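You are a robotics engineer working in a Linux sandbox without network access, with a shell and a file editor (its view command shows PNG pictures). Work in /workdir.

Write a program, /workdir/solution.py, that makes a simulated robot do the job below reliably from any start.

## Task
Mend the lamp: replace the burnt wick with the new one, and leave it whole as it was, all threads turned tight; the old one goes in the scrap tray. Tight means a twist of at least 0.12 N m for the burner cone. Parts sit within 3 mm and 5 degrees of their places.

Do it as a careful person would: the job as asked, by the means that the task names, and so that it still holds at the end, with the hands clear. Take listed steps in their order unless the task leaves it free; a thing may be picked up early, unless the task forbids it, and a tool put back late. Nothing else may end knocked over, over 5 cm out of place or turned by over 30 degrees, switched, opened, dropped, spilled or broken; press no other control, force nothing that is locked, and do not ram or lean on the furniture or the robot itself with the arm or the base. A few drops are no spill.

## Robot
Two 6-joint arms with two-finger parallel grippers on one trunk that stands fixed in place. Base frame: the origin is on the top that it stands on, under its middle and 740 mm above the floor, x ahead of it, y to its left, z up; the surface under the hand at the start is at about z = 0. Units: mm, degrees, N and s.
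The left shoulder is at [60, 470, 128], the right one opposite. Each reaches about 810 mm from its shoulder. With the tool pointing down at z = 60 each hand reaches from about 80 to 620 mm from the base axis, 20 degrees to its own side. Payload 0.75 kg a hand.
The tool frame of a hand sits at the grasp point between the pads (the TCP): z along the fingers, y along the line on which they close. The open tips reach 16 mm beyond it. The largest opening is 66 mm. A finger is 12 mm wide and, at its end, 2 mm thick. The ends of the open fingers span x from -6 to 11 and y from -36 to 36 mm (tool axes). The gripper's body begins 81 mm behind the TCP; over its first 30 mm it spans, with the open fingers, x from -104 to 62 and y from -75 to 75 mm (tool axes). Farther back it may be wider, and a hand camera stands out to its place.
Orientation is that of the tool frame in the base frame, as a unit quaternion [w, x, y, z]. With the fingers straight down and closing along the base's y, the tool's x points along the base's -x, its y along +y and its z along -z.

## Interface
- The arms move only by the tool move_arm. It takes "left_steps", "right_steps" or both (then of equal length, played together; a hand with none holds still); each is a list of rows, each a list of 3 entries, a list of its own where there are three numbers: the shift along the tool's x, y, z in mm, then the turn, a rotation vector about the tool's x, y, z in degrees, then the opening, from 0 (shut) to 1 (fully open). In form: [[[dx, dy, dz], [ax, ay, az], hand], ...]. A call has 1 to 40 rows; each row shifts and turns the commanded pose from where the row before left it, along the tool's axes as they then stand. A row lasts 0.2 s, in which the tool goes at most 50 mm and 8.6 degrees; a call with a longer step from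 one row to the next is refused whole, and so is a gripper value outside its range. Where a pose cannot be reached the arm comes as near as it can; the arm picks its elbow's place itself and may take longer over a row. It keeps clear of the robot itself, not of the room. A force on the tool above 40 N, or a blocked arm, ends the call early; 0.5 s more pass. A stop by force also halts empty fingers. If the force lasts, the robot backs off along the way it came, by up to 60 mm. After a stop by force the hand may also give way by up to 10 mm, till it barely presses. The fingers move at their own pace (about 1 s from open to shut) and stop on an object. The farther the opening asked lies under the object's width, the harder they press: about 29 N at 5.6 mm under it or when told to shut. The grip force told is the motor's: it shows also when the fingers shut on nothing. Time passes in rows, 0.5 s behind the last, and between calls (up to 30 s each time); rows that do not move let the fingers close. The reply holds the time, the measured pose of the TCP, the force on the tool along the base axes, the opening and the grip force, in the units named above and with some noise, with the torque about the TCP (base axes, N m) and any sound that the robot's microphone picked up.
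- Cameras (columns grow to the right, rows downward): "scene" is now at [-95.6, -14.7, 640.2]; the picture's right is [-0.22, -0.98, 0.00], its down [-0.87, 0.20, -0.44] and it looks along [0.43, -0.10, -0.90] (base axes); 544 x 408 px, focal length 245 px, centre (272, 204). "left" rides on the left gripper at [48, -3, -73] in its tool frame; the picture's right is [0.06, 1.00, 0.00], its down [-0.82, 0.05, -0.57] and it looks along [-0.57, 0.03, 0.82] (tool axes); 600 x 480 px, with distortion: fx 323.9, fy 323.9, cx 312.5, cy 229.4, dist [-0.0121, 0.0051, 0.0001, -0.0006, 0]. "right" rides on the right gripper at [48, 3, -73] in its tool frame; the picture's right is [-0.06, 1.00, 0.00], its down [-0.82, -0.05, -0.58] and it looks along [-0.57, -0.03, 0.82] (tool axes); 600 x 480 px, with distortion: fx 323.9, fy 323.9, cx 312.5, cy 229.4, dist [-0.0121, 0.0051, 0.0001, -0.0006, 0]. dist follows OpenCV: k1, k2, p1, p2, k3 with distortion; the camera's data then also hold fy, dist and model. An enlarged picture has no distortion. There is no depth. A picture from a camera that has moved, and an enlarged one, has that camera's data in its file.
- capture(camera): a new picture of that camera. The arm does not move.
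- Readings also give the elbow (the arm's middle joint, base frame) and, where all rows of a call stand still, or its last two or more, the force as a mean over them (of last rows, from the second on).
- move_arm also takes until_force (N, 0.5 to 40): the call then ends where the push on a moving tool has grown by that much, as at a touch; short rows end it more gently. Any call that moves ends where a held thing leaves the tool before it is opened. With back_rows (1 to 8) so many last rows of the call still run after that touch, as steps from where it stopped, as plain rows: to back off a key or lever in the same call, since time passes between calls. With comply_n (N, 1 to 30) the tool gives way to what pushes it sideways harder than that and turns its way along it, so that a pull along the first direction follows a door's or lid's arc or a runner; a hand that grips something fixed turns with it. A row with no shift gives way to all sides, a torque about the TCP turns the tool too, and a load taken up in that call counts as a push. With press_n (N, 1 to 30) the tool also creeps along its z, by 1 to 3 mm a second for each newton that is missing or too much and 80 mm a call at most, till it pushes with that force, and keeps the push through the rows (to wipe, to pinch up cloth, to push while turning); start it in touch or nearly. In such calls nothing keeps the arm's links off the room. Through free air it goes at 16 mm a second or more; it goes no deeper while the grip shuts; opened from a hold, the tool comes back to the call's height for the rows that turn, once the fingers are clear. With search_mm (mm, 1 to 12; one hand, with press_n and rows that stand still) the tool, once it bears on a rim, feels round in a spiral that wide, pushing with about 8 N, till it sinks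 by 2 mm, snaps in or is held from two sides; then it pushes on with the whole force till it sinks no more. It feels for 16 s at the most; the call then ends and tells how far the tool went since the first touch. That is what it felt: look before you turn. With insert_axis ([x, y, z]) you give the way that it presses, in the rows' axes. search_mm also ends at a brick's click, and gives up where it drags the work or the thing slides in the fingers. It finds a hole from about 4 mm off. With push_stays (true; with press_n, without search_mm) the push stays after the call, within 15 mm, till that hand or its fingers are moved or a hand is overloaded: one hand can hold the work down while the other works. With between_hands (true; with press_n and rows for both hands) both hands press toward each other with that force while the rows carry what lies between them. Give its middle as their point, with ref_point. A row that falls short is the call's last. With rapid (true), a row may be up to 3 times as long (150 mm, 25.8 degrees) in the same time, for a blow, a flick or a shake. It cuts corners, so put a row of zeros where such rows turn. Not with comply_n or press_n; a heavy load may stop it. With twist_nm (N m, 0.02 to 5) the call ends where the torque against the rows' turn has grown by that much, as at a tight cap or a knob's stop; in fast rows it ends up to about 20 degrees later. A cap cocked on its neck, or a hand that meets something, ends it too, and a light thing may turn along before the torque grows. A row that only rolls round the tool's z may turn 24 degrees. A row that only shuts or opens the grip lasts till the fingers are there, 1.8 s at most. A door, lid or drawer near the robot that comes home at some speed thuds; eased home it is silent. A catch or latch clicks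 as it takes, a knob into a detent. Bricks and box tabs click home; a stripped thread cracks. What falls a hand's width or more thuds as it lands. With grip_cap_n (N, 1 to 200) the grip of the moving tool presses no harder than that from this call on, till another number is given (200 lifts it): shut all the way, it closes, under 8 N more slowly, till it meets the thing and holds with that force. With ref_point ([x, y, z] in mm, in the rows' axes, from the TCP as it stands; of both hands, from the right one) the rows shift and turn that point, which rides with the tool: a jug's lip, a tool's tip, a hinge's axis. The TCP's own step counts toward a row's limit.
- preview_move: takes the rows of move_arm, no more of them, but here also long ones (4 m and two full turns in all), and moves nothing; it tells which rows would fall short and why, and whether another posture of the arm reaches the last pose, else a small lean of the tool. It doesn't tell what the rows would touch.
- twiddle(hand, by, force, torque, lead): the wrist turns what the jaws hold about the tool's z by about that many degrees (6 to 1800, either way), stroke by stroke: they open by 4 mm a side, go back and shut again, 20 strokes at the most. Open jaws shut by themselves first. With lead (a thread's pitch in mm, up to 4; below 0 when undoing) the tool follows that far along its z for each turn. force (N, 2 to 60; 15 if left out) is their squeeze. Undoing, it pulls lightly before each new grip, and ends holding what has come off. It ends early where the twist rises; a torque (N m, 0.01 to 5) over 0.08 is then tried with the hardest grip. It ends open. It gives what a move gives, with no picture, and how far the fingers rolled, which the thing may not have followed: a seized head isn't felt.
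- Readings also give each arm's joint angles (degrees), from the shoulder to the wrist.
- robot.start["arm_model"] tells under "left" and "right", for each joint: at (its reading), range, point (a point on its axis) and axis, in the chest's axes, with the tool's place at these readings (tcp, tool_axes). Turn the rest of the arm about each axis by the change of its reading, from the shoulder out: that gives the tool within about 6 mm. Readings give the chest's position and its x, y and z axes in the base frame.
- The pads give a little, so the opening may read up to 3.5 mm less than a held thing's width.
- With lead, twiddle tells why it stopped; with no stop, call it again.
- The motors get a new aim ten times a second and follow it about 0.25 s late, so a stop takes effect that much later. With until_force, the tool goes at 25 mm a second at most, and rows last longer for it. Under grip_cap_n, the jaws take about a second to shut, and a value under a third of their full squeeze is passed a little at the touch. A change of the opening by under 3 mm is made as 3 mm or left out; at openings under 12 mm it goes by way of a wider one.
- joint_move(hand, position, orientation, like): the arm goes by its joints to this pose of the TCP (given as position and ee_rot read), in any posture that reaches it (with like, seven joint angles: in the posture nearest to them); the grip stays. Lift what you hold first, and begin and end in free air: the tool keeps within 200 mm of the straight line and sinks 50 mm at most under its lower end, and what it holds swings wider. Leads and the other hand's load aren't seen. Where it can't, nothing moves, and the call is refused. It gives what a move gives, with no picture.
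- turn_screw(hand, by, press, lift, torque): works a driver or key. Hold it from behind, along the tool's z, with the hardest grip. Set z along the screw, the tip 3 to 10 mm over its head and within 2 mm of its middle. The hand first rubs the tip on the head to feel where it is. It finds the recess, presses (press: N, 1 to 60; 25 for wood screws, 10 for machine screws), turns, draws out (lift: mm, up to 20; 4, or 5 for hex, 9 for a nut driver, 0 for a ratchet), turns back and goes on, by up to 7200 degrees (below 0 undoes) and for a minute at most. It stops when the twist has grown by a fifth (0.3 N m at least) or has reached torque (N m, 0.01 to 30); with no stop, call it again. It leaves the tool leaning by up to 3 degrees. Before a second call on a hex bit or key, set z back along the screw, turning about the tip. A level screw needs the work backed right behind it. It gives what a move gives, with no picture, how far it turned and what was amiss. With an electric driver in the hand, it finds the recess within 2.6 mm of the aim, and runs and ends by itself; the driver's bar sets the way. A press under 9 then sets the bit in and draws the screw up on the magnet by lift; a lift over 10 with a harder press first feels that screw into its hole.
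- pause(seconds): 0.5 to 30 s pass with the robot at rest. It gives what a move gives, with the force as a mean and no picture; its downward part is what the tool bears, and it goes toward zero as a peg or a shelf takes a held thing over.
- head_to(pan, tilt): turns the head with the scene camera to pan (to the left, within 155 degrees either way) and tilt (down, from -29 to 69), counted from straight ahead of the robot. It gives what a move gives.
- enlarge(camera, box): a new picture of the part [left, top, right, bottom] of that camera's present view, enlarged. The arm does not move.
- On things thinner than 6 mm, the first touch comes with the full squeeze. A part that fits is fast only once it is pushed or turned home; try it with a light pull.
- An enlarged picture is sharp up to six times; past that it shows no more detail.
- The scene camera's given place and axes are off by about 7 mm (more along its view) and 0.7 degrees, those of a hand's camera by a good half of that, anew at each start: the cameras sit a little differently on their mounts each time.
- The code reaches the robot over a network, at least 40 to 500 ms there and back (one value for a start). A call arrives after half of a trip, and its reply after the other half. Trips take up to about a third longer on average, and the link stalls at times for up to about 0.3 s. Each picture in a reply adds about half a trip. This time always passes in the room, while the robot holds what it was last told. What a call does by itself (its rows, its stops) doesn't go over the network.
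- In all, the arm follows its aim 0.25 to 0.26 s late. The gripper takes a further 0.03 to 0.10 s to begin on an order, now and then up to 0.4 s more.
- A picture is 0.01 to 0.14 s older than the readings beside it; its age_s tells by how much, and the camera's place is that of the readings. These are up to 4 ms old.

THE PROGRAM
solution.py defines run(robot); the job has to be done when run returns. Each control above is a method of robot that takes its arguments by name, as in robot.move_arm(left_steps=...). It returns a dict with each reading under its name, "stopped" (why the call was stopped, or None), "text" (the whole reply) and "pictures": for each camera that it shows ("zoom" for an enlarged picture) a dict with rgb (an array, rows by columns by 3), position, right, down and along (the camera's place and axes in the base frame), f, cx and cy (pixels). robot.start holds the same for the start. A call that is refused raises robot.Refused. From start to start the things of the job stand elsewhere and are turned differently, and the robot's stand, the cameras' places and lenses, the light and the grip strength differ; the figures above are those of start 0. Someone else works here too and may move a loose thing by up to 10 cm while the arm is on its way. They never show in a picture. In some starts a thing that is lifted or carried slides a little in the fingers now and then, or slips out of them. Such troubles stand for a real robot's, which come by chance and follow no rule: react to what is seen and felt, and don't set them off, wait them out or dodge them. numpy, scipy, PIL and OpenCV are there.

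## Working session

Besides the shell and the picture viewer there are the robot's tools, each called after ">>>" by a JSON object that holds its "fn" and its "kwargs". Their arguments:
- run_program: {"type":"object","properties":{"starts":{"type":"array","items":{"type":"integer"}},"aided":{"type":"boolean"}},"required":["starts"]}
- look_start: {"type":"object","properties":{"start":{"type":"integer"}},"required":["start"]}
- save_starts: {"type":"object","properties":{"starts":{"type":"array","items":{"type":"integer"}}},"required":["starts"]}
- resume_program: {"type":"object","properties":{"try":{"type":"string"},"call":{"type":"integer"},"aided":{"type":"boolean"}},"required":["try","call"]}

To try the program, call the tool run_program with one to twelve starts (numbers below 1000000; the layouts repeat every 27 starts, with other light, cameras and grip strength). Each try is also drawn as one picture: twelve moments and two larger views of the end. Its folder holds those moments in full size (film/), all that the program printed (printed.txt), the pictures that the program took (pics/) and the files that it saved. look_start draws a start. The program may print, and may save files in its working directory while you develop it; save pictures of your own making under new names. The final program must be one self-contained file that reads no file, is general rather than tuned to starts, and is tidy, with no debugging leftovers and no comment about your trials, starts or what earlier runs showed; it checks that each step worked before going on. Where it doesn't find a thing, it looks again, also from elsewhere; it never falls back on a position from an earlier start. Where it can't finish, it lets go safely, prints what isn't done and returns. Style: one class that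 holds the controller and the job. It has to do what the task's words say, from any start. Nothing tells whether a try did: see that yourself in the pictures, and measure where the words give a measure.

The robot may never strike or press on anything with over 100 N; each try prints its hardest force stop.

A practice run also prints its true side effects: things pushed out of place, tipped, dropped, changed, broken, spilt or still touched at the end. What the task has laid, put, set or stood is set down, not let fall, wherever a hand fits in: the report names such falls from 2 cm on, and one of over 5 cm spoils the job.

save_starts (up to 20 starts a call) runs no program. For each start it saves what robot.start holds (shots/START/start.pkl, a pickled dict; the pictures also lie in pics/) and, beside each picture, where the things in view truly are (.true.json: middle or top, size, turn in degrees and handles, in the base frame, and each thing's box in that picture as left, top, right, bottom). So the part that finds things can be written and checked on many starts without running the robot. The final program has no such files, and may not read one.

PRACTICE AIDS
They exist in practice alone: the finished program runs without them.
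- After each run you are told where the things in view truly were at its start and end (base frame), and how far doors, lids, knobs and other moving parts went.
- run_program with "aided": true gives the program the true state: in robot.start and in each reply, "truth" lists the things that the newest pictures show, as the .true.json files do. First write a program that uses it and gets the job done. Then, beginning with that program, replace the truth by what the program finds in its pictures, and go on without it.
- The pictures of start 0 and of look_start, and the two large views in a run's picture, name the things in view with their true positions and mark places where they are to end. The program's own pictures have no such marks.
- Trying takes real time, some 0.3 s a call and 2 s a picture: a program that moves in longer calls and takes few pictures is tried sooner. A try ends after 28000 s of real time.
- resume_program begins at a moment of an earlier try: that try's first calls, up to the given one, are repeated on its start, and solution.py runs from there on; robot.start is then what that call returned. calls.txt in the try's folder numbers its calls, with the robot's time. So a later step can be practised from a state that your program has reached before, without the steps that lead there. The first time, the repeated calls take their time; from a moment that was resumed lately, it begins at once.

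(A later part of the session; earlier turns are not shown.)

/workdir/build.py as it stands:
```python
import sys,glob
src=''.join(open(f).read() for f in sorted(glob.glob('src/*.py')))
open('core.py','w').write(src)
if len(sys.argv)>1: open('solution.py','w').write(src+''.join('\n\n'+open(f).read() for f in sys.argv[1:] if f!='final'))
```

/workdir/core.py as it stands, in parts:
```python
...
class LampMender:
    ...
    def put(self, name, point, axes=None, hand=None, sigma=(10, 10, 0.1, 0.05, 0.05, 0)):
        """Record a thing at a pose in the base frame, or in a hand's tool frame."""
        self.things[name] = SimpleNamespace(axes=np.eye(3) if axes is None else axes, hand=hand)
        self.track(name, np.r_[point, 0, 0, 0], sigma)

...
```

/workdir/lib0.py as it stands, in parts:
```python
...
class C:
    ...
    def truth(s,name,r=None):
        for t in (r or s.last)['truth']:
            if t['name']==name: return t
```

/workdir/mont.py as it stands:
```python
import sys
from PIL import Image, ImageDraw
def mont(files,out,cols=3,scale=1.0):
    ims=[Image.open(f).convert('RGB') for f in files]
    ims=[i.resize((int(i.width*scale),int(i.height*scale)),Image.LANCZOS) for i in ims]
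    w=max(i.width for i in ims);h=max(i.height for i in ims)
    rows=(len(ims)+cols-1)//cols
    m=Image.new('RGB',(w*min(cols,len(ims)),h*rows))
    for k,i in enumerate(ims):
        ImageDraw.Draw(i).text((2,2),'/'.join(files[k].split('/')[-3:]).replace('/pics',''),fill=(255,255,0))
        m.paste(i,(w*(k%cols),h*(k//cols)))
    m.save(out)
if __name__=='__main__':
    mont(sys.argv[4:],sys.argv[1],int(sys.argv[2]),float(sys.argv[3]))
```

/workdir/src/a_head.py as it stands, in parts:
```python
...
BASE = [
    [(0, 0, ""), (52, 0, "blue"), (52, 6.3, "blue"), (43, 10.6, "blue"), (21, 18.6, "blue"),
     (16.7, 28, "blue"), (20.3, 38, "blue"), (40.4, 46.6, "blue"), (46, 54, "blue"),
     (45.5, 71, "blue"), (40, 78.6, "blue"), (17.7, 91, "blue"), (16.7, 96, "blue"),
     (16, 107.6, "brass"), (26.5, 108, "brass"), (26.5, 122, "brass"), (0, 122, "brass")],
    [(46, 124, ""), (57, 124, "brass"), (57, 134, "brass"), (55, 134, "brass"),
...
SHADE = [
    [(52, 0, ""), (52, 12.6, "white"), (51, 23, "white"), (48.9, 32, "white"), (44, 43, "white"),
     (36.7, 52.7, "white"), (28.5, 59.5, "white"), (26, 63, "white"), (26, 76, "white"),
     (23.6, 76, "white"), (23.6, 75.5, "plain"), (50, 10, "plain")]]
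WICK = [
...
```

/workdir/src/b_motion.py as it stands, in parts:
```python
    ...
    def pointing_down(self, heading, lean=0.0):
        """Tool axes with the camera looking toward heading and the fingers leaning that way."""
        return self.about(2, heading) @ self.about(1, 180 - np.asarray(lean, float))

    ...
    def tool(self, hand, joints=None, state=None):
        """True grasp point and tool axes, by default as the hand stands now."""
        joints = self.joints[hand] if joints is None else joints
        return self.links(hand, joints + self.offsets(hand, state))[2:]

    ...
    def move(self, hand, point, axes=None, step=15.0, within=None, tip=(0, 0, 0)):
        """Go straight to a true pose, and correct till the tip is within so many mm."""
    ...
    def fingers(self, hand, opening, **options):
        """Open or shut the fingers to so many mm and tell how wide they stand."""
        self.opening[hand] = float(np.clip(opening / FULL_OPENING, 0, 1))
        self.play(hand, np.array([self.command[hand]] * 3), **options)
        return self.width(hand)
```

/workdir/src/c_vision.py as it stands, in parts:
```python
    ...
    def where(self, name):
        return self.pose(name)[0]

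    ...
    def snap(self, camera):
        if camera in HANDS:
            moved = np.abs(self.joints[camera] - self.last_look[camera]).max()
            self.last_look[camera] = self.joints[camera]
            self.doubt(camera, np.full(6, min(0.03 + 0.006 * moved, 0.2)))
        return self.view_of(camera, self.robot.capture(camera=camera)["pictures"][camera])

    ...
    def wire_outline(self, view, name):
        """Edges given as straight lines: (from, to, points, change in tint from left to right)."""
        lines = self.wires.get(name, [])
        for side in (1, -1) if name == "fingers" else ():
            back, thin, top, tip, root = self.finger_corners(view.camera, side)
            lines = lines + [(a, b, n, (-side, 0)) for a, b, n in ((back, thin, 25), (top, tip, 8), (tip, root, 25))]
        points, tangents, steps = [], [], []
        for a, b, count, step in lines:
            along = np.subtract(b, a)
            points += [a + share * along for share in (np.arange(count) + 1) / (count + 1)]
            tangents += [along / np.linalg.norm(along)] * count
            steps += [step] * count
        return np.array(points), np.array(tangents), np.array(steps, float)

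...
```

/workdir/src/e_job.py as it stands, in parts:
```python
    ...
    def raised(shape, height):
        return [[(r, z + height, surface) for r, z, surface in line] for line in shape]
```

```bash
cd /workdir; sed -i 's/(a, b, n, (-side, 0))/(a, b, n, (side, 0))/' src/c_vision.py; python3 build.py; python3 t1.py 2>&1 | head -60; cat dev.py lib0.py; sed -n 1,200p vis0.py | tail -20
```

```text
fingers True 0.8008637147307549 [-5.19  1.97  1.4  -0.13 -0.06 -0.13]
fingers True 0.7056838694018381 [-5.21  2.05  1.3  -0.13 -0.04 -0.09]
32 True 0.44 True 0.49 [-66. -12.  90.   0. 101.  -0.] [-1.68  0.31 -0.88  0.44 -0.85 -1.86] [213.06 138.54] 0.07
35 True 0.44 True 0.45 [-66. -12.  90.   0. 101.  -1.] [-1.66  0.34 -0.92  0.41 -0.8  -1.8 ] [213.05 138.54] 0.07
38 True 0.45 True 0.48 [-66. -12.  90.   0. 101.  -0.] [-1.58  0.37 -0.96  0.35 -0.83 -1.68] [213.05 138.54] 0.07
40 True 0.42 False 0.42 [-58.  -0.  73.   0. 110.  -5.] [-1.23  0.38 -1.01  0.17 -0.66 -1.65] [213.08 138.55] 0.04
42 False 0.4 False 0.4 [-65.   5.  65.  -4. 113. -55.] [-1.23  0.38 -1.01  0.17 -0.66 -1.65] [213.08 138.55] 0.04
44 True 0.45 False 0.45 [-59.  18.  49. -14. 124. -52.] [-0.46  0.11 -0.45 -0.68 -1.28 -0.62] [213.34 138.5 ] 0.04
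46 True 0.55 True 0.51 [-95. -24.  97.  10.  96. -39.] [-1.01 -0.19 -0.71 -0.23 -0.98 -0.05] [213.46 138.47] 0.06
48 True 0.54 True 0.55 [-56.  24.  41.  -7. 125. -33.] [-1.22 -0.08 -0.5   0.25 -1.48  0.09] [214.51 137.2 ] 0.06
50 True 0.43 True 0.52 [-81.   1.  73.   2. 109.  -4.] [-1.11  0.24 -0.96  0.37 -0.88  0.3 ] [214.98 137.56] 0.07
52 True 0.42 False 0.42 [-54.  -7.  85.  -1. 118.  -6.] [-1.34  0.65 -1.23  0.6  -0.95 -0.07] [214.71 137.32] 0.04
54 False 0.36 False 0.36 [-68.  -8.  84.   8.  98. -55.] [-1.34  0.65 -1.23  0.6  -0.95 -0.07] [214.71 137.32] 0.03
56 False 0.39 False 0.39 [-67. -18.  94.  -4.  98.  55.] [-1.34  0.65 -1.23  0.6  -0.95 -0.07] [214.71 137.32] 0.03
58 False 0.34 False 0.34 [-80.  -0.  78.   4. 105.  21.] [-1.34  0.65 -1.23  0.6  -0.95 -0.07] [214.71 137.32] 0.04
60 True 0.43 True 0.52 [-76.  -1.  75.  11. 113.  45.] [-1.11  0.6  -1.28  0.56 -0.88  0.15] [214.68 137.28] 0.06
62 True 0.48 True 0.49 [-61. -18.  97.   2. 109.   5.] [-0.92  0.44 -1.04  0.36 -0.93  0.14] [214.7  137.35] 0.07
64 True 0.44 False 0.44 [-94. -17.  94.  11. 111.  37.] [-1.11  0.24 -1.04  0.45 -0.91 -0.07] [214.63 137.25] 0.04
66 True 0.5 False 0.5 [-48.  -8.  87.  -8. 111. -35.] [-0.96  0.55 -1.21  0.02 -0.94 -0.21] [214.58 137.16] 0.04
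68 True 0.62 True 0.53 [-70.   4.  67.   4.  97. -13.] [-0.87 -0.15 -1.31 -0.1  -0.64 -0.44] [214.5  137.16] 0.06
70 True 0.66 True 0.53 [-86. -20. 101.   8. 111.  19.] [-1.43 -0.54 -0.69  0.3  -0.79 -0.69] [214.48 137.11] 0.07
72 True 0.49 True 0.49 [-73. -20. 100.   3.  96. -24.] [-1.3   0.22 -0.93  0.22 -1.05 -0.74] [214.52 137.09] 0.07
74 True 0.51 True 0.48 [-71. -32. 110.   6.  83. -12.] [-1.17  0.33 -1.06  0.18 -0.87 -0.87] [214.55 137.06] 0.07
76 True 0.46 False 0.46 [-58. -14.  93.  -2. 105. -23.] [-1.4   0.51 -1.14  0.28 -1.   -1.01] [214.54 137.05] 0.04
78 True 0.47 False 0.47 [-55. -14.  96.  -9. 112. -32.] [-1.47  0.3  -1.06  0.25 -1.   -0.91] [214.54 137.05] 0.04
80 True 0.42 False 0.42 [-71.   1.  72.  -6. 110. -53.] [-1.05  0.48 -1.18  0.08 -1.13 -0.59] [214.52 137.09] 0.04
82 False 0.37 False 0.37 [-57. -16.  94. -11.  86.  40.] [-1.05  0.48 -1.18  0.08 -1.13 -0.59] [214.52 137.09] 0.04
84 True 0.44 True 0.48 [-51. -18.  95.  -5.  90.  29.] [-1.06  0.29 -0.94  0.33 -1.02 -0.56] [214.52 137.1 ] 0.07
86 True 0.4 False 0.4 [-57. -17.  93.   7.  96. -47.] [-1.58  0.56 -0.84  0.53 -1.45 -0.57] [214.52 137.09] 0.04
88 True 0.41 True 0.5 [-68.   1.  70.   1. 109. -17.] [-0.93  0.41 -0.92  0.09 -1.29 -0.31] [214.46 137.18] 0.07
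90 True 0.57 True 0.51 [-84.   1.  76.   0. 109. -20.] [-1.25  0.73 -1.57  0.32 -0.69 -0.61] [214.49 137.15] 0.07
92 False 0.37 False 0.37 [-71.  -8.  87.   1.  96.  24.] [-1.25  0.73 -1.57  0.32 -0.69 -0.61] [214.49 137.15] 0.04
94 True 0.42 False 0.42 [-65.  -6.  80.   1. 105. -18.] [-1.13  0.64 -1.43  0.22 -0.78 -0.62] [214.5  137.15] 0.04
96 False 0.36 False 0.36 [-78.   0.  76.  12.  94. -51.] [-1.13  0.64 -1.43  0.22 -0.78 -0.62] [214.5  137.15] 0.04
98 False 0.38 False 0.38 [-88. -11.  89.  14.  85. -33.] [-1.13  0.64 -1.43  0.22 -0.78 -0.62] [214.5  137.15] 0.04
100 True 0.57 False 0.57 [-47. -15.  94.  -2. 112. -10.] [-0.93 -0.23 -0.75  0.18 -1.01 -0.02] [214.5  137.15] 0.03
102 True 0.43 True 0.54 [-60.  18.  49.   5. 126.  12.] [-1.06  0.45 -1.09  0.15 -1.02 -0.5 ] [214.32 137.36] 0.07
104 False 0.34 False 0.34 [-79. -10.  88.  17.  89. -52.] [-1.06  0.45 -1.09  0.15 -1.02 -0.5 ] [214.32 137.36] 0.03
106 True 0.46 True 0.53 [-80.  15.  56.  -3. 118. -28.] [-1.17  0.69 -1.68  0.18 -0.72 -0.41] [214.34 137.38] 0.06
108 False 0.53 False 0.53 [-79. -11.  91.  -8.  93.  62.] [-1.17  0.69 -1.68  0.18 -0.72 -0.41] [214.34 137.38] 0.01
110 True 0.48 True 0.51 [-71. -11.  87.  -5. 119. -22.] [-1.05  0.24 -0.93  0.16 -0.98 -0.32] [214.27 137.48] 0.07
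113 False 0.51 False 0.51 [-60.  26.  48.   1. 101.  24.] [-1.05  0.24 -0.93  0.16 -0.98 -0.32] [214.27 137.48] 0.01
115 False 0.51 False 0.51 [-60.  27.  55.   2.  97.   8.] [-1.05  0.24 -0.93  0.16 -0.98 -0.32] [214.27 137.48] 0.01
117 False 0.51 False 0.51 [-60.  27.  68.   2.  82.  -6.] [-1.05  0.24 -0.93  0.16 -0.98 -0.32] [214.27 137.48] 0.01
119 False 0.51 False 0.51 [-60.  27.  75.   1.  74.   9.] [-1.05  0.24 -0.93  0.16 -0.98 -0.32] [214.27 137.48] 0.01
121 False 0.51 False 0.51 [-60.  31.  75.   2.  72.   2.] [-1.05  0.24 -0.93  0.16 -0.98 -0.32] [214.27 137.48] 0.01
123 False 0.51 False 0.51 [-60.  31.  68.   2.  83.  14.] [-1.05  0.24 -0.93  0.16 -0.98 -0.32] [214.27 137.48] 0.01
125 False 0.51 False 0.51 [-60.  24.  64.  -0.  87.  24.] [-1.05  0.24 -0.93  0.16 -0.98 -0.32] [214.27 137.48] 0.01
fingers True 0.8360587866171512 [-2.64  1.19  4.04  0.39 -0.51 -0.16]
fingers True 0.748574442248273 [-2.6   1.27  3.99  0.4  -0.54 -0.12]
import numpy as np, json, cv2, pickle, glob
from PIL import Image
from scipy.spatial.transform import Rotation as Rot
def load(f):
    p=json.load(open(f.replace('.png','.json')))
    p={k:(np.array(v,float) if isinstance(v,list) else v) for k,v in p.items()}
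    p['rgb']=np.array(Image.open(f).convert('RGB')); return p
def camR(p): return Rot.from_matrix(np.array([p['right'],p['down'],p['along']]).T).as_matrix()
def proj(p,X,R=None,t=None):
    R=camR(p) if R is None else R; t=p['position'] if t is None else t
    c=(np.asarray(X,float)-t)@R
    x=c[...,0]/c[...,2];y=c[...,1]/c[...,2]
    if 'dist' in p:
        k1,k2,p1,p2,k3=p['dist']; r=x*x+y*y; s=1+r*(k1+r*(k2+r*k3))
        x,y=x*s+2*p1*x*y+p2*(r+2*x*x),y*s+p1*(r+2*y*y)+2*p2*x*y
    return np.stack([p['cx']+p['f']*x,p['cy']+p.get('fy',p['f'])*y],-1)
def circ(c,r,z,n=90):
    a=np.linspace(0,2*np.pi,n,endpoint=False)
    return np.stack([c[0]+r*np.cos(a),c[1]+r*np.sin(a),np.full(n,float(z))],1)
def draw(im,uv,col=(255,0,0),s=1,r=1):
    for u in uv.reshape(-1,2):
        if np.all(np.abs(u)<5000): cv2.circle(im,(int((u[0])*s*16-8),int((u[1])*s*16-8)),int(r*16),col,-1,cv2.LINE_AA,4)
import numpy as np, json, pickle, time
from scipy.spatial.transform import Rotation as Rot
SH={'left':np.array([60.,470,128]),'right':np.array([60.,-470,128])}
def down(yaw,tilt=0):
    return Rot.from_euler('ZY',[yaw,-tilt],degrees=True).as_matrix()@np.diag([-1.,1,-1])
class C:
    def __init__(s,robot):
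        s.r=robot; s.last=robot.start; s.cmd={h:s.pose(h) for h in SH}; s.open={h:min(1,s.last[h+'_grip_width']/66) for h in SH}; s.log=[]; s.n=0
        s.rec('start',robot.start)
    def rec(s,tag,r):
        s.last={**s.last,**r}
        d={k:v for k,v in r.items()}
        d['tag']=tag; d['cmd']=dict(s.cmd); d['n']=s.n; s.n+=1
        d['pictures']={c:{a:b for a,b in p.items() if a!='rgb'} for c,p in r.get('pictures',{}).items()}
        s.log.append(d); pickle.dump(s.log,open('log.pkl','wb'))
    def pose(s,h):
        q=s.last[h+'_ee_rot']
        return np.array(s.last[h+'_position'],float),Rot.from_quat([q[1],q[2],q[3],q[0]]).as_matrix()
    def rows(s,h,p,R,step=30,astep=7,op=None):
        p0,R0=s.cmd[h]
        rv=Rot.from_matrix(R0.T@R).as_rotvec()
        n=int(max(1,np.ceil(np.linalg.norm(p-p0)/step),np.ceil(np.degrees(np.linalg.norm(rv))/astep)))
        out=[];Rk=R0
        for k in range(n):
            out.append([(Rk.T@(p-p0)/n).tolist(),(np.degrees(rv)/n).tolist(),s.open[h] if op is None else op])
            Rk=Rk@Rot.from_rotvec(rv/n).as_matrix()
        return out
    def go(s,h,p,R=None,step=30,astep=7,op=None,still=0,tag='go',**kw):
        p=np.array(p,float)
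        if R is None:R=s.cmd[h][1]
        if op is not None:s.open[h]=op
        rows=s.rows(h,p,R,step,astep,op)+[[[0,0,0],[0,0,0],s.open[h]]]*still
        s.cmd[h]=(p,R)
        for i in range(0,len(rows),40):
            t=time.time()
            r=s.r.move_arm(**{h+'_steps':rows[i:i+40]},**kw)
            s.rec(tag,r)
            if r['stopped']:break
        pm,Rm=s.pose(h)
        print(s.n-1,tag,h,'cmd',p.round(1),'err',(pm-p).round(1),'rot',np.degrees(Rot.from_matrix(Rm@R.T).as_rotvec()).round(1),'F',r[h+'_contact_force'],'w',r[h+'_grip_width'],r[h+'_grasp_force'],r['stopped'],list(r['pictures']),'t',r['clock'])
        return r
    def call(s,name,**kw):
        r=getattr(s.r,name)(**kw); s.rec(name,r); return r
    def truth(s,name,r=None):
        for t in (r or s.last)['truth']:
            if t['name']==name: return t
            for i in range(len(l)): l[i]=(V[k,0],V[k,1],l[i][2]);k+=1
        for gi,G in enumerate(groups):
            y=x[nv+6*gi:nv+6*gi+6];G[1]=G[1]+y[:3];G[0]=Rot.from_rotvec(y[3:]).as_matrix()@G[0]
    print('fit',[(float(a),float(b)) for a,b in tot])
def shift(p,shape,R,t,rad=50,use=lambda a,b:np.ones(len(a),bool)):
    O,V,N,a,b=outline(shape,t,p['f']);m=use(a,b);O=O[m];X=pts(V,O);uv=proj(p,X,R,t);tt=proj(p,X+.01*O[:,4:7],R,t)-uv; nn=np.c_[-tt[:,1],tt[:,0]];nn/=np.linalg.norm(nn,axis=1)[:,None]
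    sm=cv2.GaussianBlur(np.sqrt(p['rgb'].astype(np.float32)+4),(0,0),2.5);gx=np.gradient(sm,axis=1);gy=np.gradient(sm,axis=0);best=(-1,)
    for dx in range(-rad,rad+1,2):
        for dy in range(-rad,rad+1,2):
            x=np.clip(uv[:,0]+dx,0,sm.shape[1]-1).astype(int);y=np.clip(uv[:,1]+dy,0,sm.shape[0]-1).astype(int)
            g=np.linalg.norm(gx[y,x]*nn[:,:1]+gy[y,x]*nn[:,1:],axis=1)*(x>0)*(y>0)*(y<sm.shape[0]-1);s=(g/(g+.5)).sum()
            if s>best[0]:best=(s,dx,dy)
    return R@Rot.from_rotvec(np.array([best[2],-best[1],0])/p['f']).as_matrix()
def show(shape):
    for l in shape: print([(round(float(v[0]),1),round(float(v[1]),1),v[2]) for v in l])
def tile(ims,cols,out='pics/a.png',s=1):
    h=max(i.shape[0] for i in ims);w=max(i.shape[1] for i in ims);rows=-(-len(ims)//cols);M=np.zeros((h*rows,w*cols,3),np.uint8)
    for k,i in enumerate(ims): M[k//cols*h:k//cols*h+i.shape[0],k%cols*w:k%cols*w+i.shape[1]]=i
    if s!=1:M=cv2.resize(M,None,fx=s,fy=s,interpolation=cv2.INTER_AREA)
    Image.fromarray(M).save(out)
```

View /workdir/start0/pics/000_scene.png

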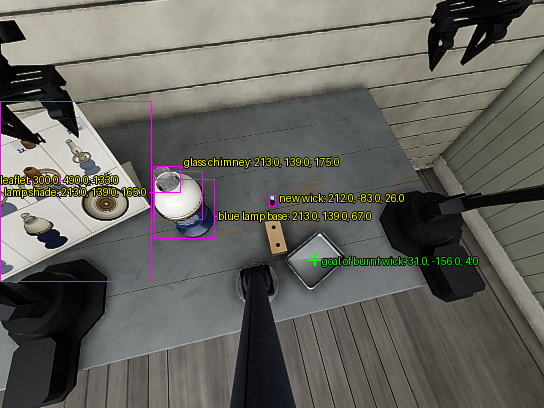

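View /workdir/pics/a.png

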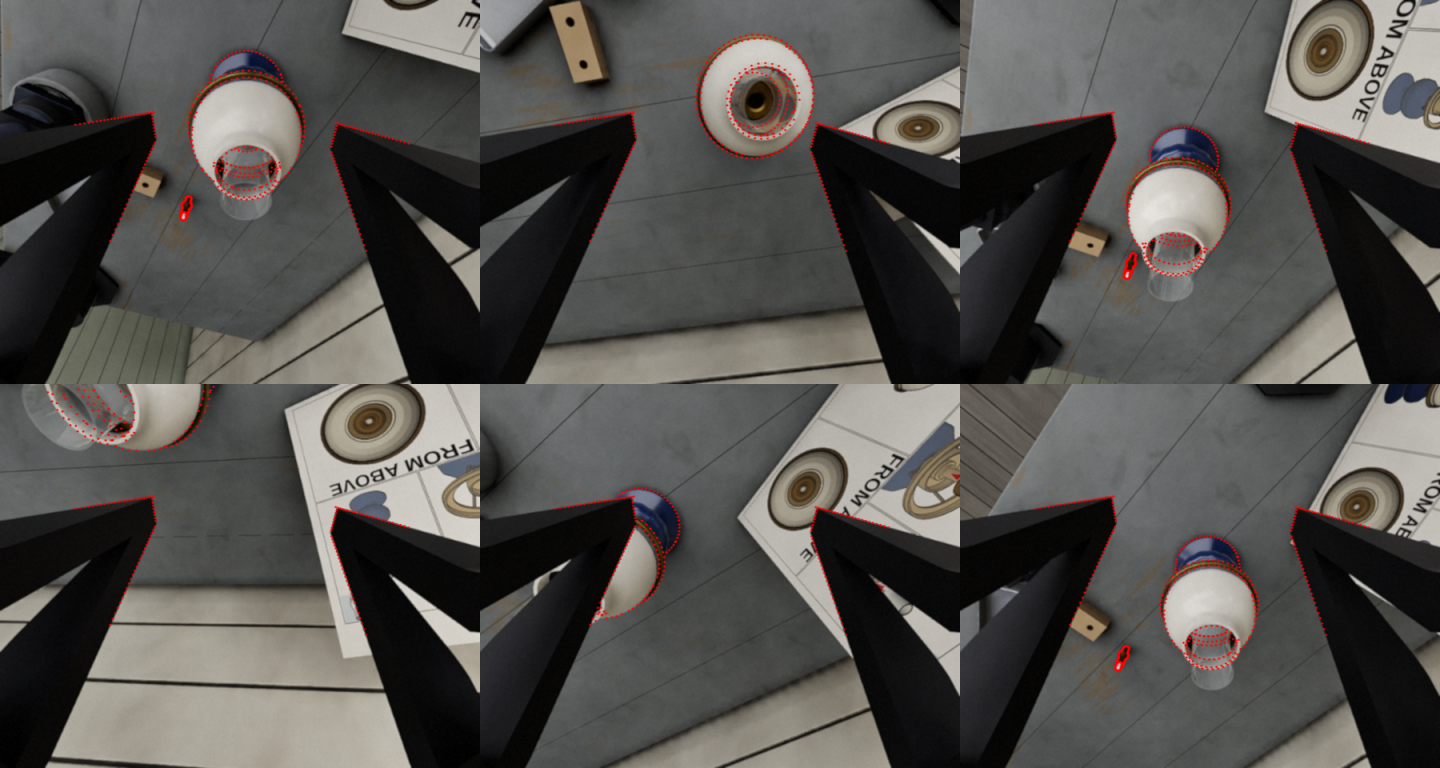

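```bash
cd /workdir; df -h . | tail -1; ls runs runs/007_start0 ; ls runs/007_start0/pics | head; python3 - <<'E'
s=open('src/a_head.py').read()
s=s.replace('(23.6, 75.5, "plain"), (50, 10, "plain")]]','(0, 76, "plain")]]')
open('src/a_head.py','w').write(s)
E
cat > dbg.py <<'E'
import pickle, copy, time
np.set_printoptions(precision=1, suppress=True, linewidth=200)


class Spy:
    def __init__(self, robot):
        self.robot, self.start, self.Refused = robot, robot.start, robot.Refused
        self.log, self.shots, self.truth = [('start', {}, self.lean(robot.start))], 0, {}
        self.note(robot.start)

    @staticmethod
    def lean(r):
        d = dict(r)
        d['pictures'] = {c: {a: b for a, b in p.items() if a != 'rgb'} for c, p in r.get('pictures', {}).items()}
        return d

    def note(self, r):
        for t in r.get('truth') or []:
            self.truth[t['name']] = t

    def __getattr__(self, name):
        def call(**kw):
            r = getattr(self.robot, name)(**kw)
            self.log.append((name, kw, self.lean(r)))
            self.note(r)
            self.shots += bool(r.get('pictures'))
            if r.get('stopped') or name not in ('move_arm', 'capture', 'enlarge') or 'out of reach' in r['text'] or 'sound' in r['text'].lower():
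                print('   call', len(self.log) - 1, name, '|', r.get('stopped'), '|', ' '.join(l for l in r['text'].splitlines() if not l.startswith(('left_', 'right_', 'chest', 'head', 'clock')))[:400])
            return r
        return call


class Dev(LampMender):
    KEEP = ('state', 'covariance', 'slot', 'things', 'shapes', 'wires', 'joints', 'reading')

    def __init__(self, robot):
        self.records = []
        super().__init__(Spy(robot))

    def view_of(self, camera, picture):
        view = super().view_of(camera, picture)
        view.shot = self.robot.shots
        self.record(view, 'snap', ())
        return view

    def record(self, view, what, args):
        d = {k: copy.deepcopy(getattr(self, k)) for k in self.KEEP if k != 'reading'}
        d['reading'] = Spy.lean(self.reading)
        self.records.append(dict(self=d, shot=view.shot, camera=view.camera, what=what, args=args, call=len(self.robot.log) - 1, truth=dict(self.robot.truth)))

    def measure(self, view, name, *a, **k):
        self.record(view, 'measure', (name, a, k))
        self.last_fit = None
        ok = super().measure(view, name, *a, **k)
        f = self.last_fit
        print('   call', len(self.robot.log) - 1, 'shot', view.shot, 'rec', len(self.records) - 1, 'measure', name, ok, f and ('q %.2f strain %.1f' % (f.quality, f.strain)),
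              self.where(name) if name in self.things else '', 'off', self.state[self.slot[view.camera]][:6])
        return ok

    def tell(self, hand, tag, aim=None):
        p, R = self.tool(hand)
        r = self.reading
        print('call', len(self.robot.log) - 1, 't', r['clock'], tag, hand, 'tcp', p, 'z', R[:, 2] * 57.3, '' if aim is None else ('err', p - aim), 'F', r[hand + '_contact_force'], 'T', r[hand + '_ft_torque'], 'w', r[hand + '_grip_width'], r[hand + '_grasp_force'])

    def dump(self):
        pickle.dump(dict(log=self.robot.log, records=self.records, last={k: getattr(self, k) for k in self.KEEP if k != 'reading'}), open('log.pkl', 'wb'))
E
cat > exp.py <<'E'
def run(robot):
    m = Dev(robot)
    try:
        explore(m)
    finally:
        m.dump()


def go(m, h, p, R=None, tag='go', **k):
    p = np.array(p, float)
    m.move(h, p, R, **k)
    m.tell(h, tag, p)


def explore(m):
    h = 'left'
    m.measure(m.view_of(h, m.robot.start['pictures'][h]), 'fingers', 30)
    m.shapes['base'] = BASE + m.raised(SHADE, 127)
    m.put('base', [213, 139, 0], sigma=(5, 5, .1, .02, .02, 0))
    hd = np.degrees(np.arctan2(139 - 470, 213 - 60))
    D = m.pointing_down(hd)
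    off = D @ (3, 0, 0)
    go(m, h, m.where('base') + (0, 0, 320) + D @ (40, 0, 0), D, step=30)
    m.measure(m.snap(h), 'base', 45)
    go(m, h, m.where('base') + (0, 0, 275) - off, D)
    m.measure(m.snap(h), 'base', 25)
    go(m, h, m.where('base') + (0, 0, 240) - off, D, within=1)
    m.measure(m.snap(h), 'base', 25)
    go(m, h, m.where('base') + (0, 0, 225) - off, D, within=1)
    m.measure(m.snap(h), 'base', 25)
    go(m, h, m.where('base') + (0, 0, 206) - off, D, within=1, step=6)
    m.measure(m.snap(h), 'base', 25)
    m.fingers(h, 0, grip_cap_n=15); m.tell(h, 'shut')
    m.fingers(h, 0); m.tell(h, 'shut')
    m.snap(h)
    p = m.tool(h)[0]
    go(m, h, p + (0, 0, 15), D, step=5)
    m.snap(h)
    go(m, h, p + (0, 0, 60), D, step=8)
    m.snap(h)
    go(m, h, p + (0, 0, 122), D, step=12)
    m.snap(h)
    spot = np.array([60, 230, 0.])
    D2 = m.pointing_down(-90)
    go(m, h, spot + (0, 0, 330), D2, step=20)
    m.snap(h)
    go(m, h, spot + (0, 0, 95), D2, step=20)
    m.snap(h)
    for z in (85, 80, 77, 74):
        go(m, h, spot + (0, 0, z), D2, step=4)
    m.fingers(h, 66); m.tell(h, 'open')
    m.snap(h)
    go(m, h, spot + (0, 0, 130), D2)
    m.snap(h)
    go(m, h, spot + (0, 0, 290), D2, step=30)
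    m.shapes['base'] = BASE
    for hd2, z, dx in ((hd, 290, 50), (hd + 50, 280, 40), (hd - 50, 280, 40), (hd, 270, 0), (hd, 250, 0), (hd, 228, 0)):
        Dk = m.pointing_down(hd2)
        go(m, h, m.where('base') + (0, 0, z) + Dk @ (dx - 3, 0, 0), Dk, within=1.5)
        m.measure(m.snap(h), 'base', 25, least=.3)
    m.fingers(h, 0, grip_cap_n=12); m.tell(h, 'shut')
    m.snap(h)
    p = m.tool(h)[0]
    go(m, h, p + (0, 0, 12), D, step=4)
    m.snap(h)
    go(m, h, p + (0, 0, 60), D, step=8)
    m.snap(h)
    spot = np.array([300, 60, 0.])
    go(m, h, spot + (0, 0, 280), D, step=20)
    m.snap(h)
    go(m, h, spot + (0, 0, 135), D, step=20)
    m.snap(h)
    for z in (122, 118, 115, 112):
        go(m, h, spot + (0, 0, z), D, step=4)
    m.fingers(h, 66); m.tell(h, 'open')
    m.snap(h)
    go(m, h, spot + (0, 0, 160), D)
    m.snap(h)
    go(m, h, spot + (0, 0, 220), D)
    m.snap(h)
    for hd2, z, dx in ((hd, 220, 50), (hd + 50, 200, 50), (hd - 50, 200, 50), (hd, 180, 50), (hd, 180, 0), (hd, 160, 0)):
        Dk = m.pointing_down(hd2)
        go(m, h, m.where('base') + (0, 0, z) + Dk @ (dx, 0, 0), Dk, within=1.5)
        m.measure(m.snap(h), 'base', 25, least=.3)
E
python3 build.py dbg.py exp.py; python3 t1.py | awk 'NR%4==0' | head -12
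```

```text
/dev/vda        252G  1.6G   80G   2% /
runs:
002_start1
004_start24
004_start36
004_start4
005_start24
006_start0
007_start0
007_start27
008_start0
008_start1
008_start2

runs/007_start0:
ba_left.pkl
calls.txt
film
film.png
log.pkl
pics
printed.txt
solution.py
000_left.json
000_left.png
000_right.json
000_right.png
000_scene.json
000_scene.png
002_left.json
002_left.png
006_left.json
006_left.png
35 True 0.57 True 0.45 [-66. -12.  90.   0. 101.  -1.] [-1.59  0.43 -1.    0.34 -0.75 -1.8 ] [213.04 138.46] 0.07
44 True 0.59 False 0.59 [-59.  18.  49. -14. 124. -52.] [-0.46  0.46 -1.   -0.75 -0.94 -0.9 ] [213.3  138.53] 0.04
52 True 0.58 False 0.58 [-54.  -7.  85.  -1. 118.  -6.] [-1.28  0.81 -1.35  0.4  -0.79 -0.42] [214.5  137.46] 0.04
60 True 0.56 True 0.52 [-76.  -1.  75.  11. 113.  45.] [-0.96  0.67 -1.31  0.19 -0.9  -0.66] [214.31 137.59] 0.06
68 True 0.62 True 0.53 [-70.   4.  67.   4.  97. -13.] [-0.68  0.5  -1.36 -0.19 -0.75 -0.2 ] [214.39 137.69] 0.06
76 True 0.6 False 0.6 [-58. -14.  93.  -2. 105. -23.] [-1.08  0.7  -1.3   0.32 -1.03 -0.92] [216.65 137.29] 0.04
84 True 0.57 True 0.48 [-51. -18.  95.  -5.  90.  29.] [-0.9   0.38 -1.03  0.41 -1.05 -0.62] [216.2  137.76] 0.07
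92 True 0.53 True 0.5 [-71.  -8.  87.   1.  96.  24.] [-0.53  0.82 -1.54  0.08 -0.68 -0.42] [216.25 138.16] 0.07
100 True 0.54 False 0.54 [-47. -15.  94.  -2. 112. -10.] [ 0.2   0.68 -1.43 -0.02 -1.37 -1.01] [226.1  135.91] 0.04
108 False 0.53 False 0.53 [-79. -11.  91.  -8.  93.  62.] [-0.4   0.47 -1.32  0.03 -1.12 -1.18] [216.85 139.95] 0.01
117 False 0.51 False 0.51 [-60.  27.  68.   2.  82.  -6.] [-0.63  0.13 -0.83 -0.07 -1.12 -1.35] [216.91 140.25] 0.01
125 False 0.51 False 0.51 [-60.  24.  64.  -0.  87.  24.] [-0.63  0.13 -0.83 -0.07 -1.12 -1.35] [216.91 140.25] 0.01
```

>>> {"fn": "run_program", "kwargs": {"starts": [0], "aided": true}}

```text
start 0: the program ran to its end; ended at 128 s after 95 calls; force stops 0; side effects: none; picture: runs/009_start0/film.png
truly, at the start (base frame, mm): blue lamp base middle [213.0, 139.0, 67.0], turned -74.0 degrees; new wick middle [212.0, -83.0, 26.0], turned 77.0 degrees; glass chimney middle [213.0, 139.0, 175.0], turned -74.0 degrees; lamp shade middle [213.0, 139.0, 165.0], turned -74.0 degrees; scrap tray top [31.0, -156.0, 4.0], turned -64.0 degrees; leaflet middle [300.0, 490.0, 133.0], turned -70.0 degrees
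truly, at the end (base frame, mm): blue lamp base middle [213.0, 139.0, 67.0], turned -74.0 degrees; new wick middle [212.0, -83.0, 26.0], turned 77.0 degrees; glass chimney middle [299.0, 60.0, 63.0], turned -79.0 degrees; lamp shade middle [55.0, 225.0, 38.0], turned -100.0 degrees; burner cone middle [213.0, 139.0, 128.0], turned -74.0 degrees; burnt wick middle [213.0, 139.0, 126.0], turned -74.0 degrees; scrap tray top [31.0, -156.0, 4.0], turned -64.0 degrees; leaflet middle [300.0, 490.0, 133.0], turned -70.0 degrees; scrap tray middle [31.0, -156.0, 11.0], turned -64.0 degrees
r', array([ 0.3, -3.2,  3.3])) F [5.8, -12.2, 15.1] T [0.34, 0.15, -0.01] w 33.0 10.2
call 68 t 91.7 go left tcp [299.8  57.1 120.5] z [  0.4  -1.1 -57.3] ('err', array([-0.2, -2.9,  5.5])) F [5.7, -13.6, 17.4] T [0.23, 0.28, -0.02] w 33.0 10.3
call 69 t 93.5 go left tcp [299.1  59.8 117. ] z [  0.4  -0.6 -57.3] ('err', array([-0.9, -0.2,  5. ])) F [3.7, -8.6, 16.7] T [0.06, 0.2, 0.06] w 33.0 10.8
call 70 t 95.1 open left tcp [300.9  64.6 104.1] z [ -0.2   1.2 -57.3]  F [1.0, -2.0, 3.9] T [-0.21, 0.02, 0.0] w 66.0 0.0
call 72 t 97.2 go left tcp [301.4  62.3 144. ] z [ -0.9   2.4 -57.2] ('err', array([  1.4,   2.3, -16. ])) F [-0.8, 2.7, -7.1] T [-0.31, -0.17, 0.01] w 66.0 0.0
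call 74 t 99.8 go left tcp [300.   60.3 219.3] z [ -0.2   0.2 -57.3] ('err', array([-0. ,  0.3, -0.7])) F [-7.7, 12.8, -8.2] T [-0.27, -0.25, 0.03] w 66.0 0.0
call 78 t 105.5 go left tcp [193.1 186.1 220.8] z [  0.2  -0.1 -57.3] ('err', array([-0.2, -0.7,  0.8])) F [-5.0, 9.4, -6.0] T [-0.24, -0.24, -0.01] w 66.0 0.0
   call 79 shot 28 rec 41 measure base True q 0.60 strain 0.3 [214.3 141.3   0. ] off [-1.  -0.4 -0.5  0.4 -0.7 -0.3]
call 80 t 108.9 go left tcp [166.1 154.6 198.9] z [ -0.2   0.2 -57.3] ('err', array([ 0. ,  0.2, -1.1])) F [-3.4, 8.8, -3.0] T [0.38, 0.0, 0.0] w 66.0 0.0
   call 81 shot 29 rec 43 measure base True q 0.60 strain 2.7 [214.4 140.9   0. ] off [-1.  -0.3 -0.6  0.1 -1.  -0.3]
call 82 t 114.3 go left tcp [234.7 186.5 200. ] z [ -0.1   0.2 -57.3] ('err', array([-0.9,  0.4, -0.1])) F [-6.7, 9.2, -6.4] T [-0.38, -0.16, 0.03] w 66.0 0.0
   call 83 shot 30 rec 45 measure base True q 0.51 strain 1.1 [215.1 139.6   0. ] off [-0.6 -0.2 -0.7  0.3 -1.   0.1]
call 85 t 118.7 go left tcp [194.3 184.6 180.8] z [  0.2  -0.5 -57.3] ('err', array([ 0.2, -0.3,  0.8])) F [1.5, -6.4, -2.6] T [-0.37, -0.03, 0.01] w 66.0 0.1
   call 86 shot 31 rec 47 measure base True q 0.57 strain 0.5 [215.2 139.2   0. ] off [-0.8 -0.2 -0.7  0.2 -0.9  0. ]
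call 91 t 124.9 go left tcp [215.2 138.9 180.1] z [  0.1  -0.2 -57.3] ('err', array([ 0. , -0.3,  0.1])) F [5.5, -12.4, 3.6] T [0.37, 0.08, -0.04] w 66.0 0.0
   call 92 shot 32 rec 49 measure base True q 0.57 strain 0.6 [215.2 139.3   0. ] off [-0.9 -0.2 -0.8  0.3 -0.9 -0.1]
call 94 t 127.7 go left tcp [215.7 139.3 158.6] z [ -0.    0.3 -57.3] ('err', array([ 0.5,  0.1, -1.4])) F [-0.8, 0.8, 4.1] T [0.31, 0.18, -0.02] w 66.0 0.1
   call 95 shot 33 rec 51 measure base True q 0.53 strain 2.3 [215.4 138.7   0. ] off [-0.9  0.  -0.9  0.4 -1.  -0.1]
```

```bash
cd /workdir; sed -e "s/('err', array(//; s/]))/]/" runs/009_start0/printed.txt | cut -c1-200 | head -60; ls runs/009_start0/pics/*.png | wc -l; python3 mont.py pics/a.png 6 0.5 $(ls runs/009_start0/pics/*_left.png | tail -n +2 | head -30)
```

```text
   call 0 shot 0 rec 1 measure fingers True q 0.80 strain 4.1  off [-0. -0. -0. -0. -0. -0.]
call 1 t 4.0 go left tcp [194.2 174.8 319.7] z [  0.4  -0.2 -57.3] [-2. , -0.5, -0.3] F [-4.5, 10.7, -10.4] T [-0.37, -0.12, -0.01] w 66.0 0.0
   call 2 shot 1 rec 3 measure base True q 0.57 strain 0.5 [214.2 141.8  -0. ] off [-0.7  0.  -0.6  0.1 -0.7  0.6]
call 3 t 6.4 go left tcp [216.8 139.4 273.7] z [  0.    0.  -57.3] [ 1.3,  0.3, -1.3] F [0.8, -1.2, 6.4] T [0.32, 0.14, 0.0] w 66.0 0.0
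   call 4 shot 2 rec 5 measure base True q 0.56 strain 2.0 [213.7 142.6   0. ] off [-0.6  0.1 -0.6  0.  -0.6 -0.2]
call 7 t 10.4 go left tcp [215.1 139.1 239.6] z [  0.1  -0.2 -57.3] [ 0.1, -0.8, -0.4] F [6.6, -12.0, 7.0] T [0.25, 0.24, -0.04] w 66.0 0.0
   call 8 shot 3 rec 7 measure base True q 0.49 strain 3.8 [213.5 143.4   0. ] off [-0.6  0.1 -0.5 -0.  -0.4 -0.3]
call 12 t 15.0 go left tcp [214.6 140.3 225.6] z [  0.   -0.1 -57.3] [-0.2, -0.3,  0.6] F [1.2, 0.6, 4.2] T [0.3, 0.23, -0.02] w 66.0 0.1
   call 13 shot 4 rec 9 measure base True q 0.46 strain 5.0 [213.5 143.6   0. ] off [-0.6  0.2 -0.6 -0.1 -0.3 -0.3]
call 16 t 19.2 go left tcp [214.8 140.4 205.2] z [ -0.1  -0.1 -57.3] [ 0.1, -0.5, -0.8] F [-0.9, 2.4, -7.7] T [-0.42, -0.06, 0.01] w 66.0 0.0
   call 17 shot 5 rec 11 measure base True q 0.48 strain 16.0 [213.6 143.6   0. ] off [-0.5  0.4 -0.8 -0.1  0.  -0.5]
call 18 t 21.2 shut left tcp [214.7 140.5 205.4] z [  0.    0.4 -57.3]  F [2.2, -3.7, -0.2] T [-0.13, 0.03, -0.01] w 52.8 14.4
call 19 t 22.4 shut left tcp [214.6 140.4 205.6] z [  0.1   0.3 -57.3]  F [2.5, -3.2, -0.6] T [-0.07, 0.08, -0.03] w 52.8 14.3
call 21 t 24.3 go left tcp [215.5 140.5 218.2] z [  0.    0.4 -57.3] [ 0.9,  0.1, -2.4] F [-1.0, 0.7, -10.2] T [-0.3, -0.2, 0.0] w 52.8 14.6
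call 23 t 26.9 go left tcp [214.8 140.6 266.9] z [ -0.1   0.1 -57.3] [0.2, 0.2, 1.3] F [-5.0, 8.0, -6.8] T [-0.03, -0.14, 0.0] w 52.8 14.2
call 25 t 29.4 go left tcp [212.  139.6 326.8] z [ -0.1  -0.2 -57.3] [-2.6, -0.8, -0.8] F [-5.5, 12.2, -13.3] T [-0.33, -0.1, 0.01] w 52.8 13.8
call 27 t 32.6 go left tcp [ 61.3 230.3 331.2] z [  0.7  -0.1 -57.3] [1.3, 0.3, 1.2] F [0.4, -10.3, 5.8] T [-0.37, 0.07, -0.07] w 52.8 14.0
call 29 t 36.3 go left tcp [ 60.5 229.   93.3] z [ -0.1  -0.2 -57.3] [ 0.5, -1. , -1.7] F [1.8, -1.0, 5.2] T [0.37, -0.1, -0.07] w 52.8 14.9
call 31 t 38.3 go left tcp [ 59.1 230.3  86.6] z [ -0.1  -0.1 -57.3] [-0.9,  0.3,  1.6] F [0.5, -0.6, 5.2] T [0.34, 0.04, -0.03] w 52.8 13.6
call 32 t 39.9 go left tcp [ 59.8 231.2  78.8] z [  0.2   0.1 -57.3] [-0.2,  1.2, -1.2] F [-1.8, -1.3, 7.0] T [0.44, -0.01, -0.01] w 52.8 14.4
call 33 t 41.2 go left tcp [ 60.2 230.3  78.2] z [ -0.1  -0.1 -57.3] [0.2, 0.3, 1.2] F [-1.1, 3.0, 10.3] T [0.41, -0.34, 0.07] w 53.0 14.0
call 34 t 42.8 go left tcp [ 60.  229.1  77.3] z [ -0.1  -0.4 -57.3] [-0. , -0.9,  3.3] F [1.4, 6.1, 19.5] T [0.51, 0.04, 0.15] w 52.8 13.7
call 35 t 45.1 open left tcp [ 60.3 229.   77.4] z [ -0.2  -0.3 -57.3]  F [-0.3, 2.2, -1.4] T [-0.31, -0.07, -0.01] w 65.8 0.1
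call 37 t 47.3 go left tcp [ 59.1 229.6 125.9] z [  0.    0.1 -57.3] [-0.9, -0.4, -4.1] F [0.9, -1.7, -8.7] T [-0.38, 0.12, 0.02] w 65.8 0.1
call 39 t 49.9 go left tcp [ 60.2 229.5 290.8] z [ -0.    0.2 -57.3] [ 0.2, -0.5,  0.8] F [-1.9, 7.1, -9.0] T [-0.37, -0.1, 0.03] w 65.8 0.1
call 40 t 53.1 go left tcp [194.4 186.9 289.8] z [  0.2   0.  -57.3] [ 0.6,  0.6, -0.2] F [-5.1, 10.1, -8.9] T [-0.16, -0.01, -0.04] w 65.8 0.0
   call 41 shot 14 rec 21 measure base True q 0.54 strain 5.1 [213.3 144.2   0. ] off [-0.9 -0.7 -0.4  0.3 -0.2 -0.2]
call 42 t 56.6 go left tcp [177.9 153.2 280.1] z [ -0.2  -0.2 -57.3] [ 0.3, -0.7,  0.1] F [-4.1, 10.3, -6.3] T [0.38, 0.01, -0.03] w 65.8 0.0
   call 43 shot 15 rec 23 measure base True q 0.55 strain 1.9 [213.8 143.4   0. ] off [-1.2 -0.6 -0.4  0.3 -0.5 -0.4]
call 44 t 62.0 go left tcp [230.  176.6 279.5] z [  0.1   0.4 -57.3] [ 0.5, -0.3, -0.5] F [-4.8, 6.5, -7.0] T [-0.32, -0.13, 0.03] w 65.8 0.1
   call 45 shot 16 rec 25 measure base True q 0.47 strain 1.1 [214.4 141.9   0. ] off [-0.7 -0.5 -0.6  0.6 -0.6 -0. ]
call 47 t 66.6 go left tcp [216.4 139.  270.4] z [ -0.   -0.1 -57.3] [ 0.7, -0.2,  0.4] F [-1.0, -1.3, 4.2] T [0.02, 0.13, -0.02] w 65.8 0.2
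   call 48 shot 17 rec 27 measure base True q 0.50 strain 0.1 [214.3 141.5   0. ] off [-1.1 -0.5 -0.6  0.6 -0.6 -0.2]
call 50 t 69.4 go left tcp [214.4 138.7 249.1] z [  0.1   0.3 -57.3] [-1.2, -0.1, -0.9] F [1.4, 0.4, -7.7] T [-0.31, -0.19, -0.01] w 65.8 0.0
   call 51 shot 18 rec 29 measure base True q 0.48 strain 0.7 [214.2 141.4   0. ] off [-1.2 -0.5 -0.5  0.6 -0.7 -0.2]
call 54 t 73.2 go left tcp [214.8 139.  227.6] z [ -0.    0.1 -57.3] [-0.7,  0.4, -0.4] F [3.4, -4.4, -2.7] T [0.06, -0.03, 0.04] w 65.8 0.0
   call 55 shot 19 rec 31 measure base True q 0.46 strain 0.2 [214.3 141.3   0. ] off [-1.2 -0.5 -0.5  0.6 -0.8 -0.2]
call 56 t 76.4 shut left tcp [214.2 138.8 228.5] z [  0.1  -0.  -57.3]  F [3.5, -6.2, -0.6] T [0.31, 0.09, -0.04] w 33.2 10.9
call 58 t 78.3 go left tcp [214.6 138.8 238.8] z [  0.   -0.1 -57.3] [ 0.4,  0.1, -1.7] F [-4.3, 9.3, -7.8] T [-0.29, -0.23, -0.03] w 33.2 11.0
call 60 t 81.1 go left tcp [212.1 139.  290.9] z [ -0.1  -0.1 -57.3] [-2.1,  0.2,  2.4] F [-5.8, 11.7, -9.6] T [-0.35, -0.1, -0.01] w 33.2 11.2
call 62 t 83.6 go left tcp [303.8  58.9 280.3] z [ -0.2   0.2 -57.3] [ 3.8, -1.1,  0.3] F [-13.3, 19.9, -14.5] T [-0.33, -0.13, 0.0] w 33.2 10.7
call 64 t 86.6 go left tcp [298.2  62.6 131. ] z [ -0.1   0.4 -57.3] [-1.8,  2.6, -4. ] F [4.6, -6.2, 5.2] T [0.31, 0.23, 0.01] w 33.0 9.8
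call 66 t 88.5 go left tcp [299.6  59.  124.7] z [ -0.   -0.  -57.3] [-0.4, -1. ,  2.7] F [-2.8, 4.6, 2.0] T [0.26, 0.03, -0.06] w 33.0 10.0
call 67 t 90.1 go left tcp [300.3  56.8 121.3] z [  0.2  -1.  -57.3] [ 0.3, -3.2,  3.3] F [5.8, -12.2, 15.1] T [0.34, 0.15, -0.01] w 33.0 10.2
call 68 t 91.7 go left tcp [299.8  57.1 120.5] z [  0.4  -1.1 -57.3] [-0.2, -2.9,  5.5] F [5.7, -13.6, 17.4] T [0.23, 0.28, -0.02] w 33.0 10.3
call 69 t 93.5 go left tcp [299.1  59.8 117. ] z [  0.4  -0.6 -57.3] [-0.9, -0.2,  5. ] F [3.7, -8.6, 16.7] T [0.06, 0.2, 0.06] w 33.0 10.8
call 70 t 95.1 open left tcp [300.9  64.6 104.1] z [ -0.2   1.2 -57.3]  F [1.0, -2.0, 3.9] T [-0.21, 0.02, 0.0] w 66.0 0.0
call 72 t 97.2 go left tcp [301.4  62.3 144. ] z [ -0.9   2.4 -57.2] [  1.4,   2.3, -16. ] F [-0.8, 2.7, -7.1] T [-0.31, -0.17, 0.01] w 66.0 0.0
call 74 t 99.8 go left tcp [300.   60.3 219.3] z [ -0.2   0.2 -57.3] [-0. ,  0.3, -0.7] F [-7.7, 12.8, -8.2] T [-0.27, -0.25, 0.03] w 66.0 0.0
call 78 t 105.5 go left tcp [193.1 186.1 220.8] z [  0.2  -0.1 -57.3] [-0.2, -0.7,  0.8] F [-5.0, 9.4, -6.0] T [-0.24, -0.24, -0.01] w 66.0 0.0
   call 79 shot 28 rec 41 measure base True q 0.60 strain 0.3 [214.3 141.3   0. ] off [-1.  -0.4 -0.5  0.4 -0.7 -0.3]
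call 80 t 108.9 go left tcp [166.1 154.6 198.9] z [ -0.2   0.2 -57.3] [ 0. ,  0.2, -1.1] F [-3.4, 8.8, -3.0] T [0.38, 0.0, 0.0] w 66.0 0.0
   call 81 shot 29 rec 43 measure base True q 0.60 strain 2.7 [214.4 140.9   0. ] off [-1.  -0.3 -0.6  0.1 -1.  -0.3]
call 82 t 114.3 go left tcp [234.7 186.5 200. ] z [ -0.1   0.2 -57.3] [-0.9,  0.4, -0.1] F [-6.7, 9.2, -6.4] T [-0.38, -0.16, 0.03] w 66.0 0.0
   call 83 shot 30 rec 45 measure base True q 0.51 strain 1.1 [215.1 139.6   0. ] off [-0.6 -0.2 -0.7  0.3 -1.   0.1]
call 85 t 118.7 go left tcp [194.3 184.6 180.8] z [  0.2  -0.5 -57.3] [ 0.2, -0.3,  0.8] F [1.5, -6.4, -2.6] T [-0.37, -0.03, 0.01] w 66.0 0.1
   call 86 shot 31 rec 47 measure base True q 0.57 strain 0.5 [215.2 139.2   0. ] off [-0.8 -0.2 -0.7  0.2 -0.9  0. ]
call 91 t 124.9 go left tcp [215.2 138.9 180.1] z [  0.1  -0.2 -57.3] [ 0. , -0.3,  0.1] F [5.5, -12.4, 3.6] T [0.37, 0.08, -0.04] w 66.0 0.0
   call 92 shot 32 rec 49 measure base True q 0.57 strain 0.6 [215.2 139.3   0. ] off [-0.9 -0.2 -0.8  0.3 -0.9 -0.1]
call 94 t 127.7 go left tcp [215.7 139.3 158.6] z [ -0.    0.3 -57.3] [ 0.5,  0.1, -1.4] F [-0.8, 0.8, 4.1] T [0.31, 0.18, -0.02] w 66.0 0.1
36
```

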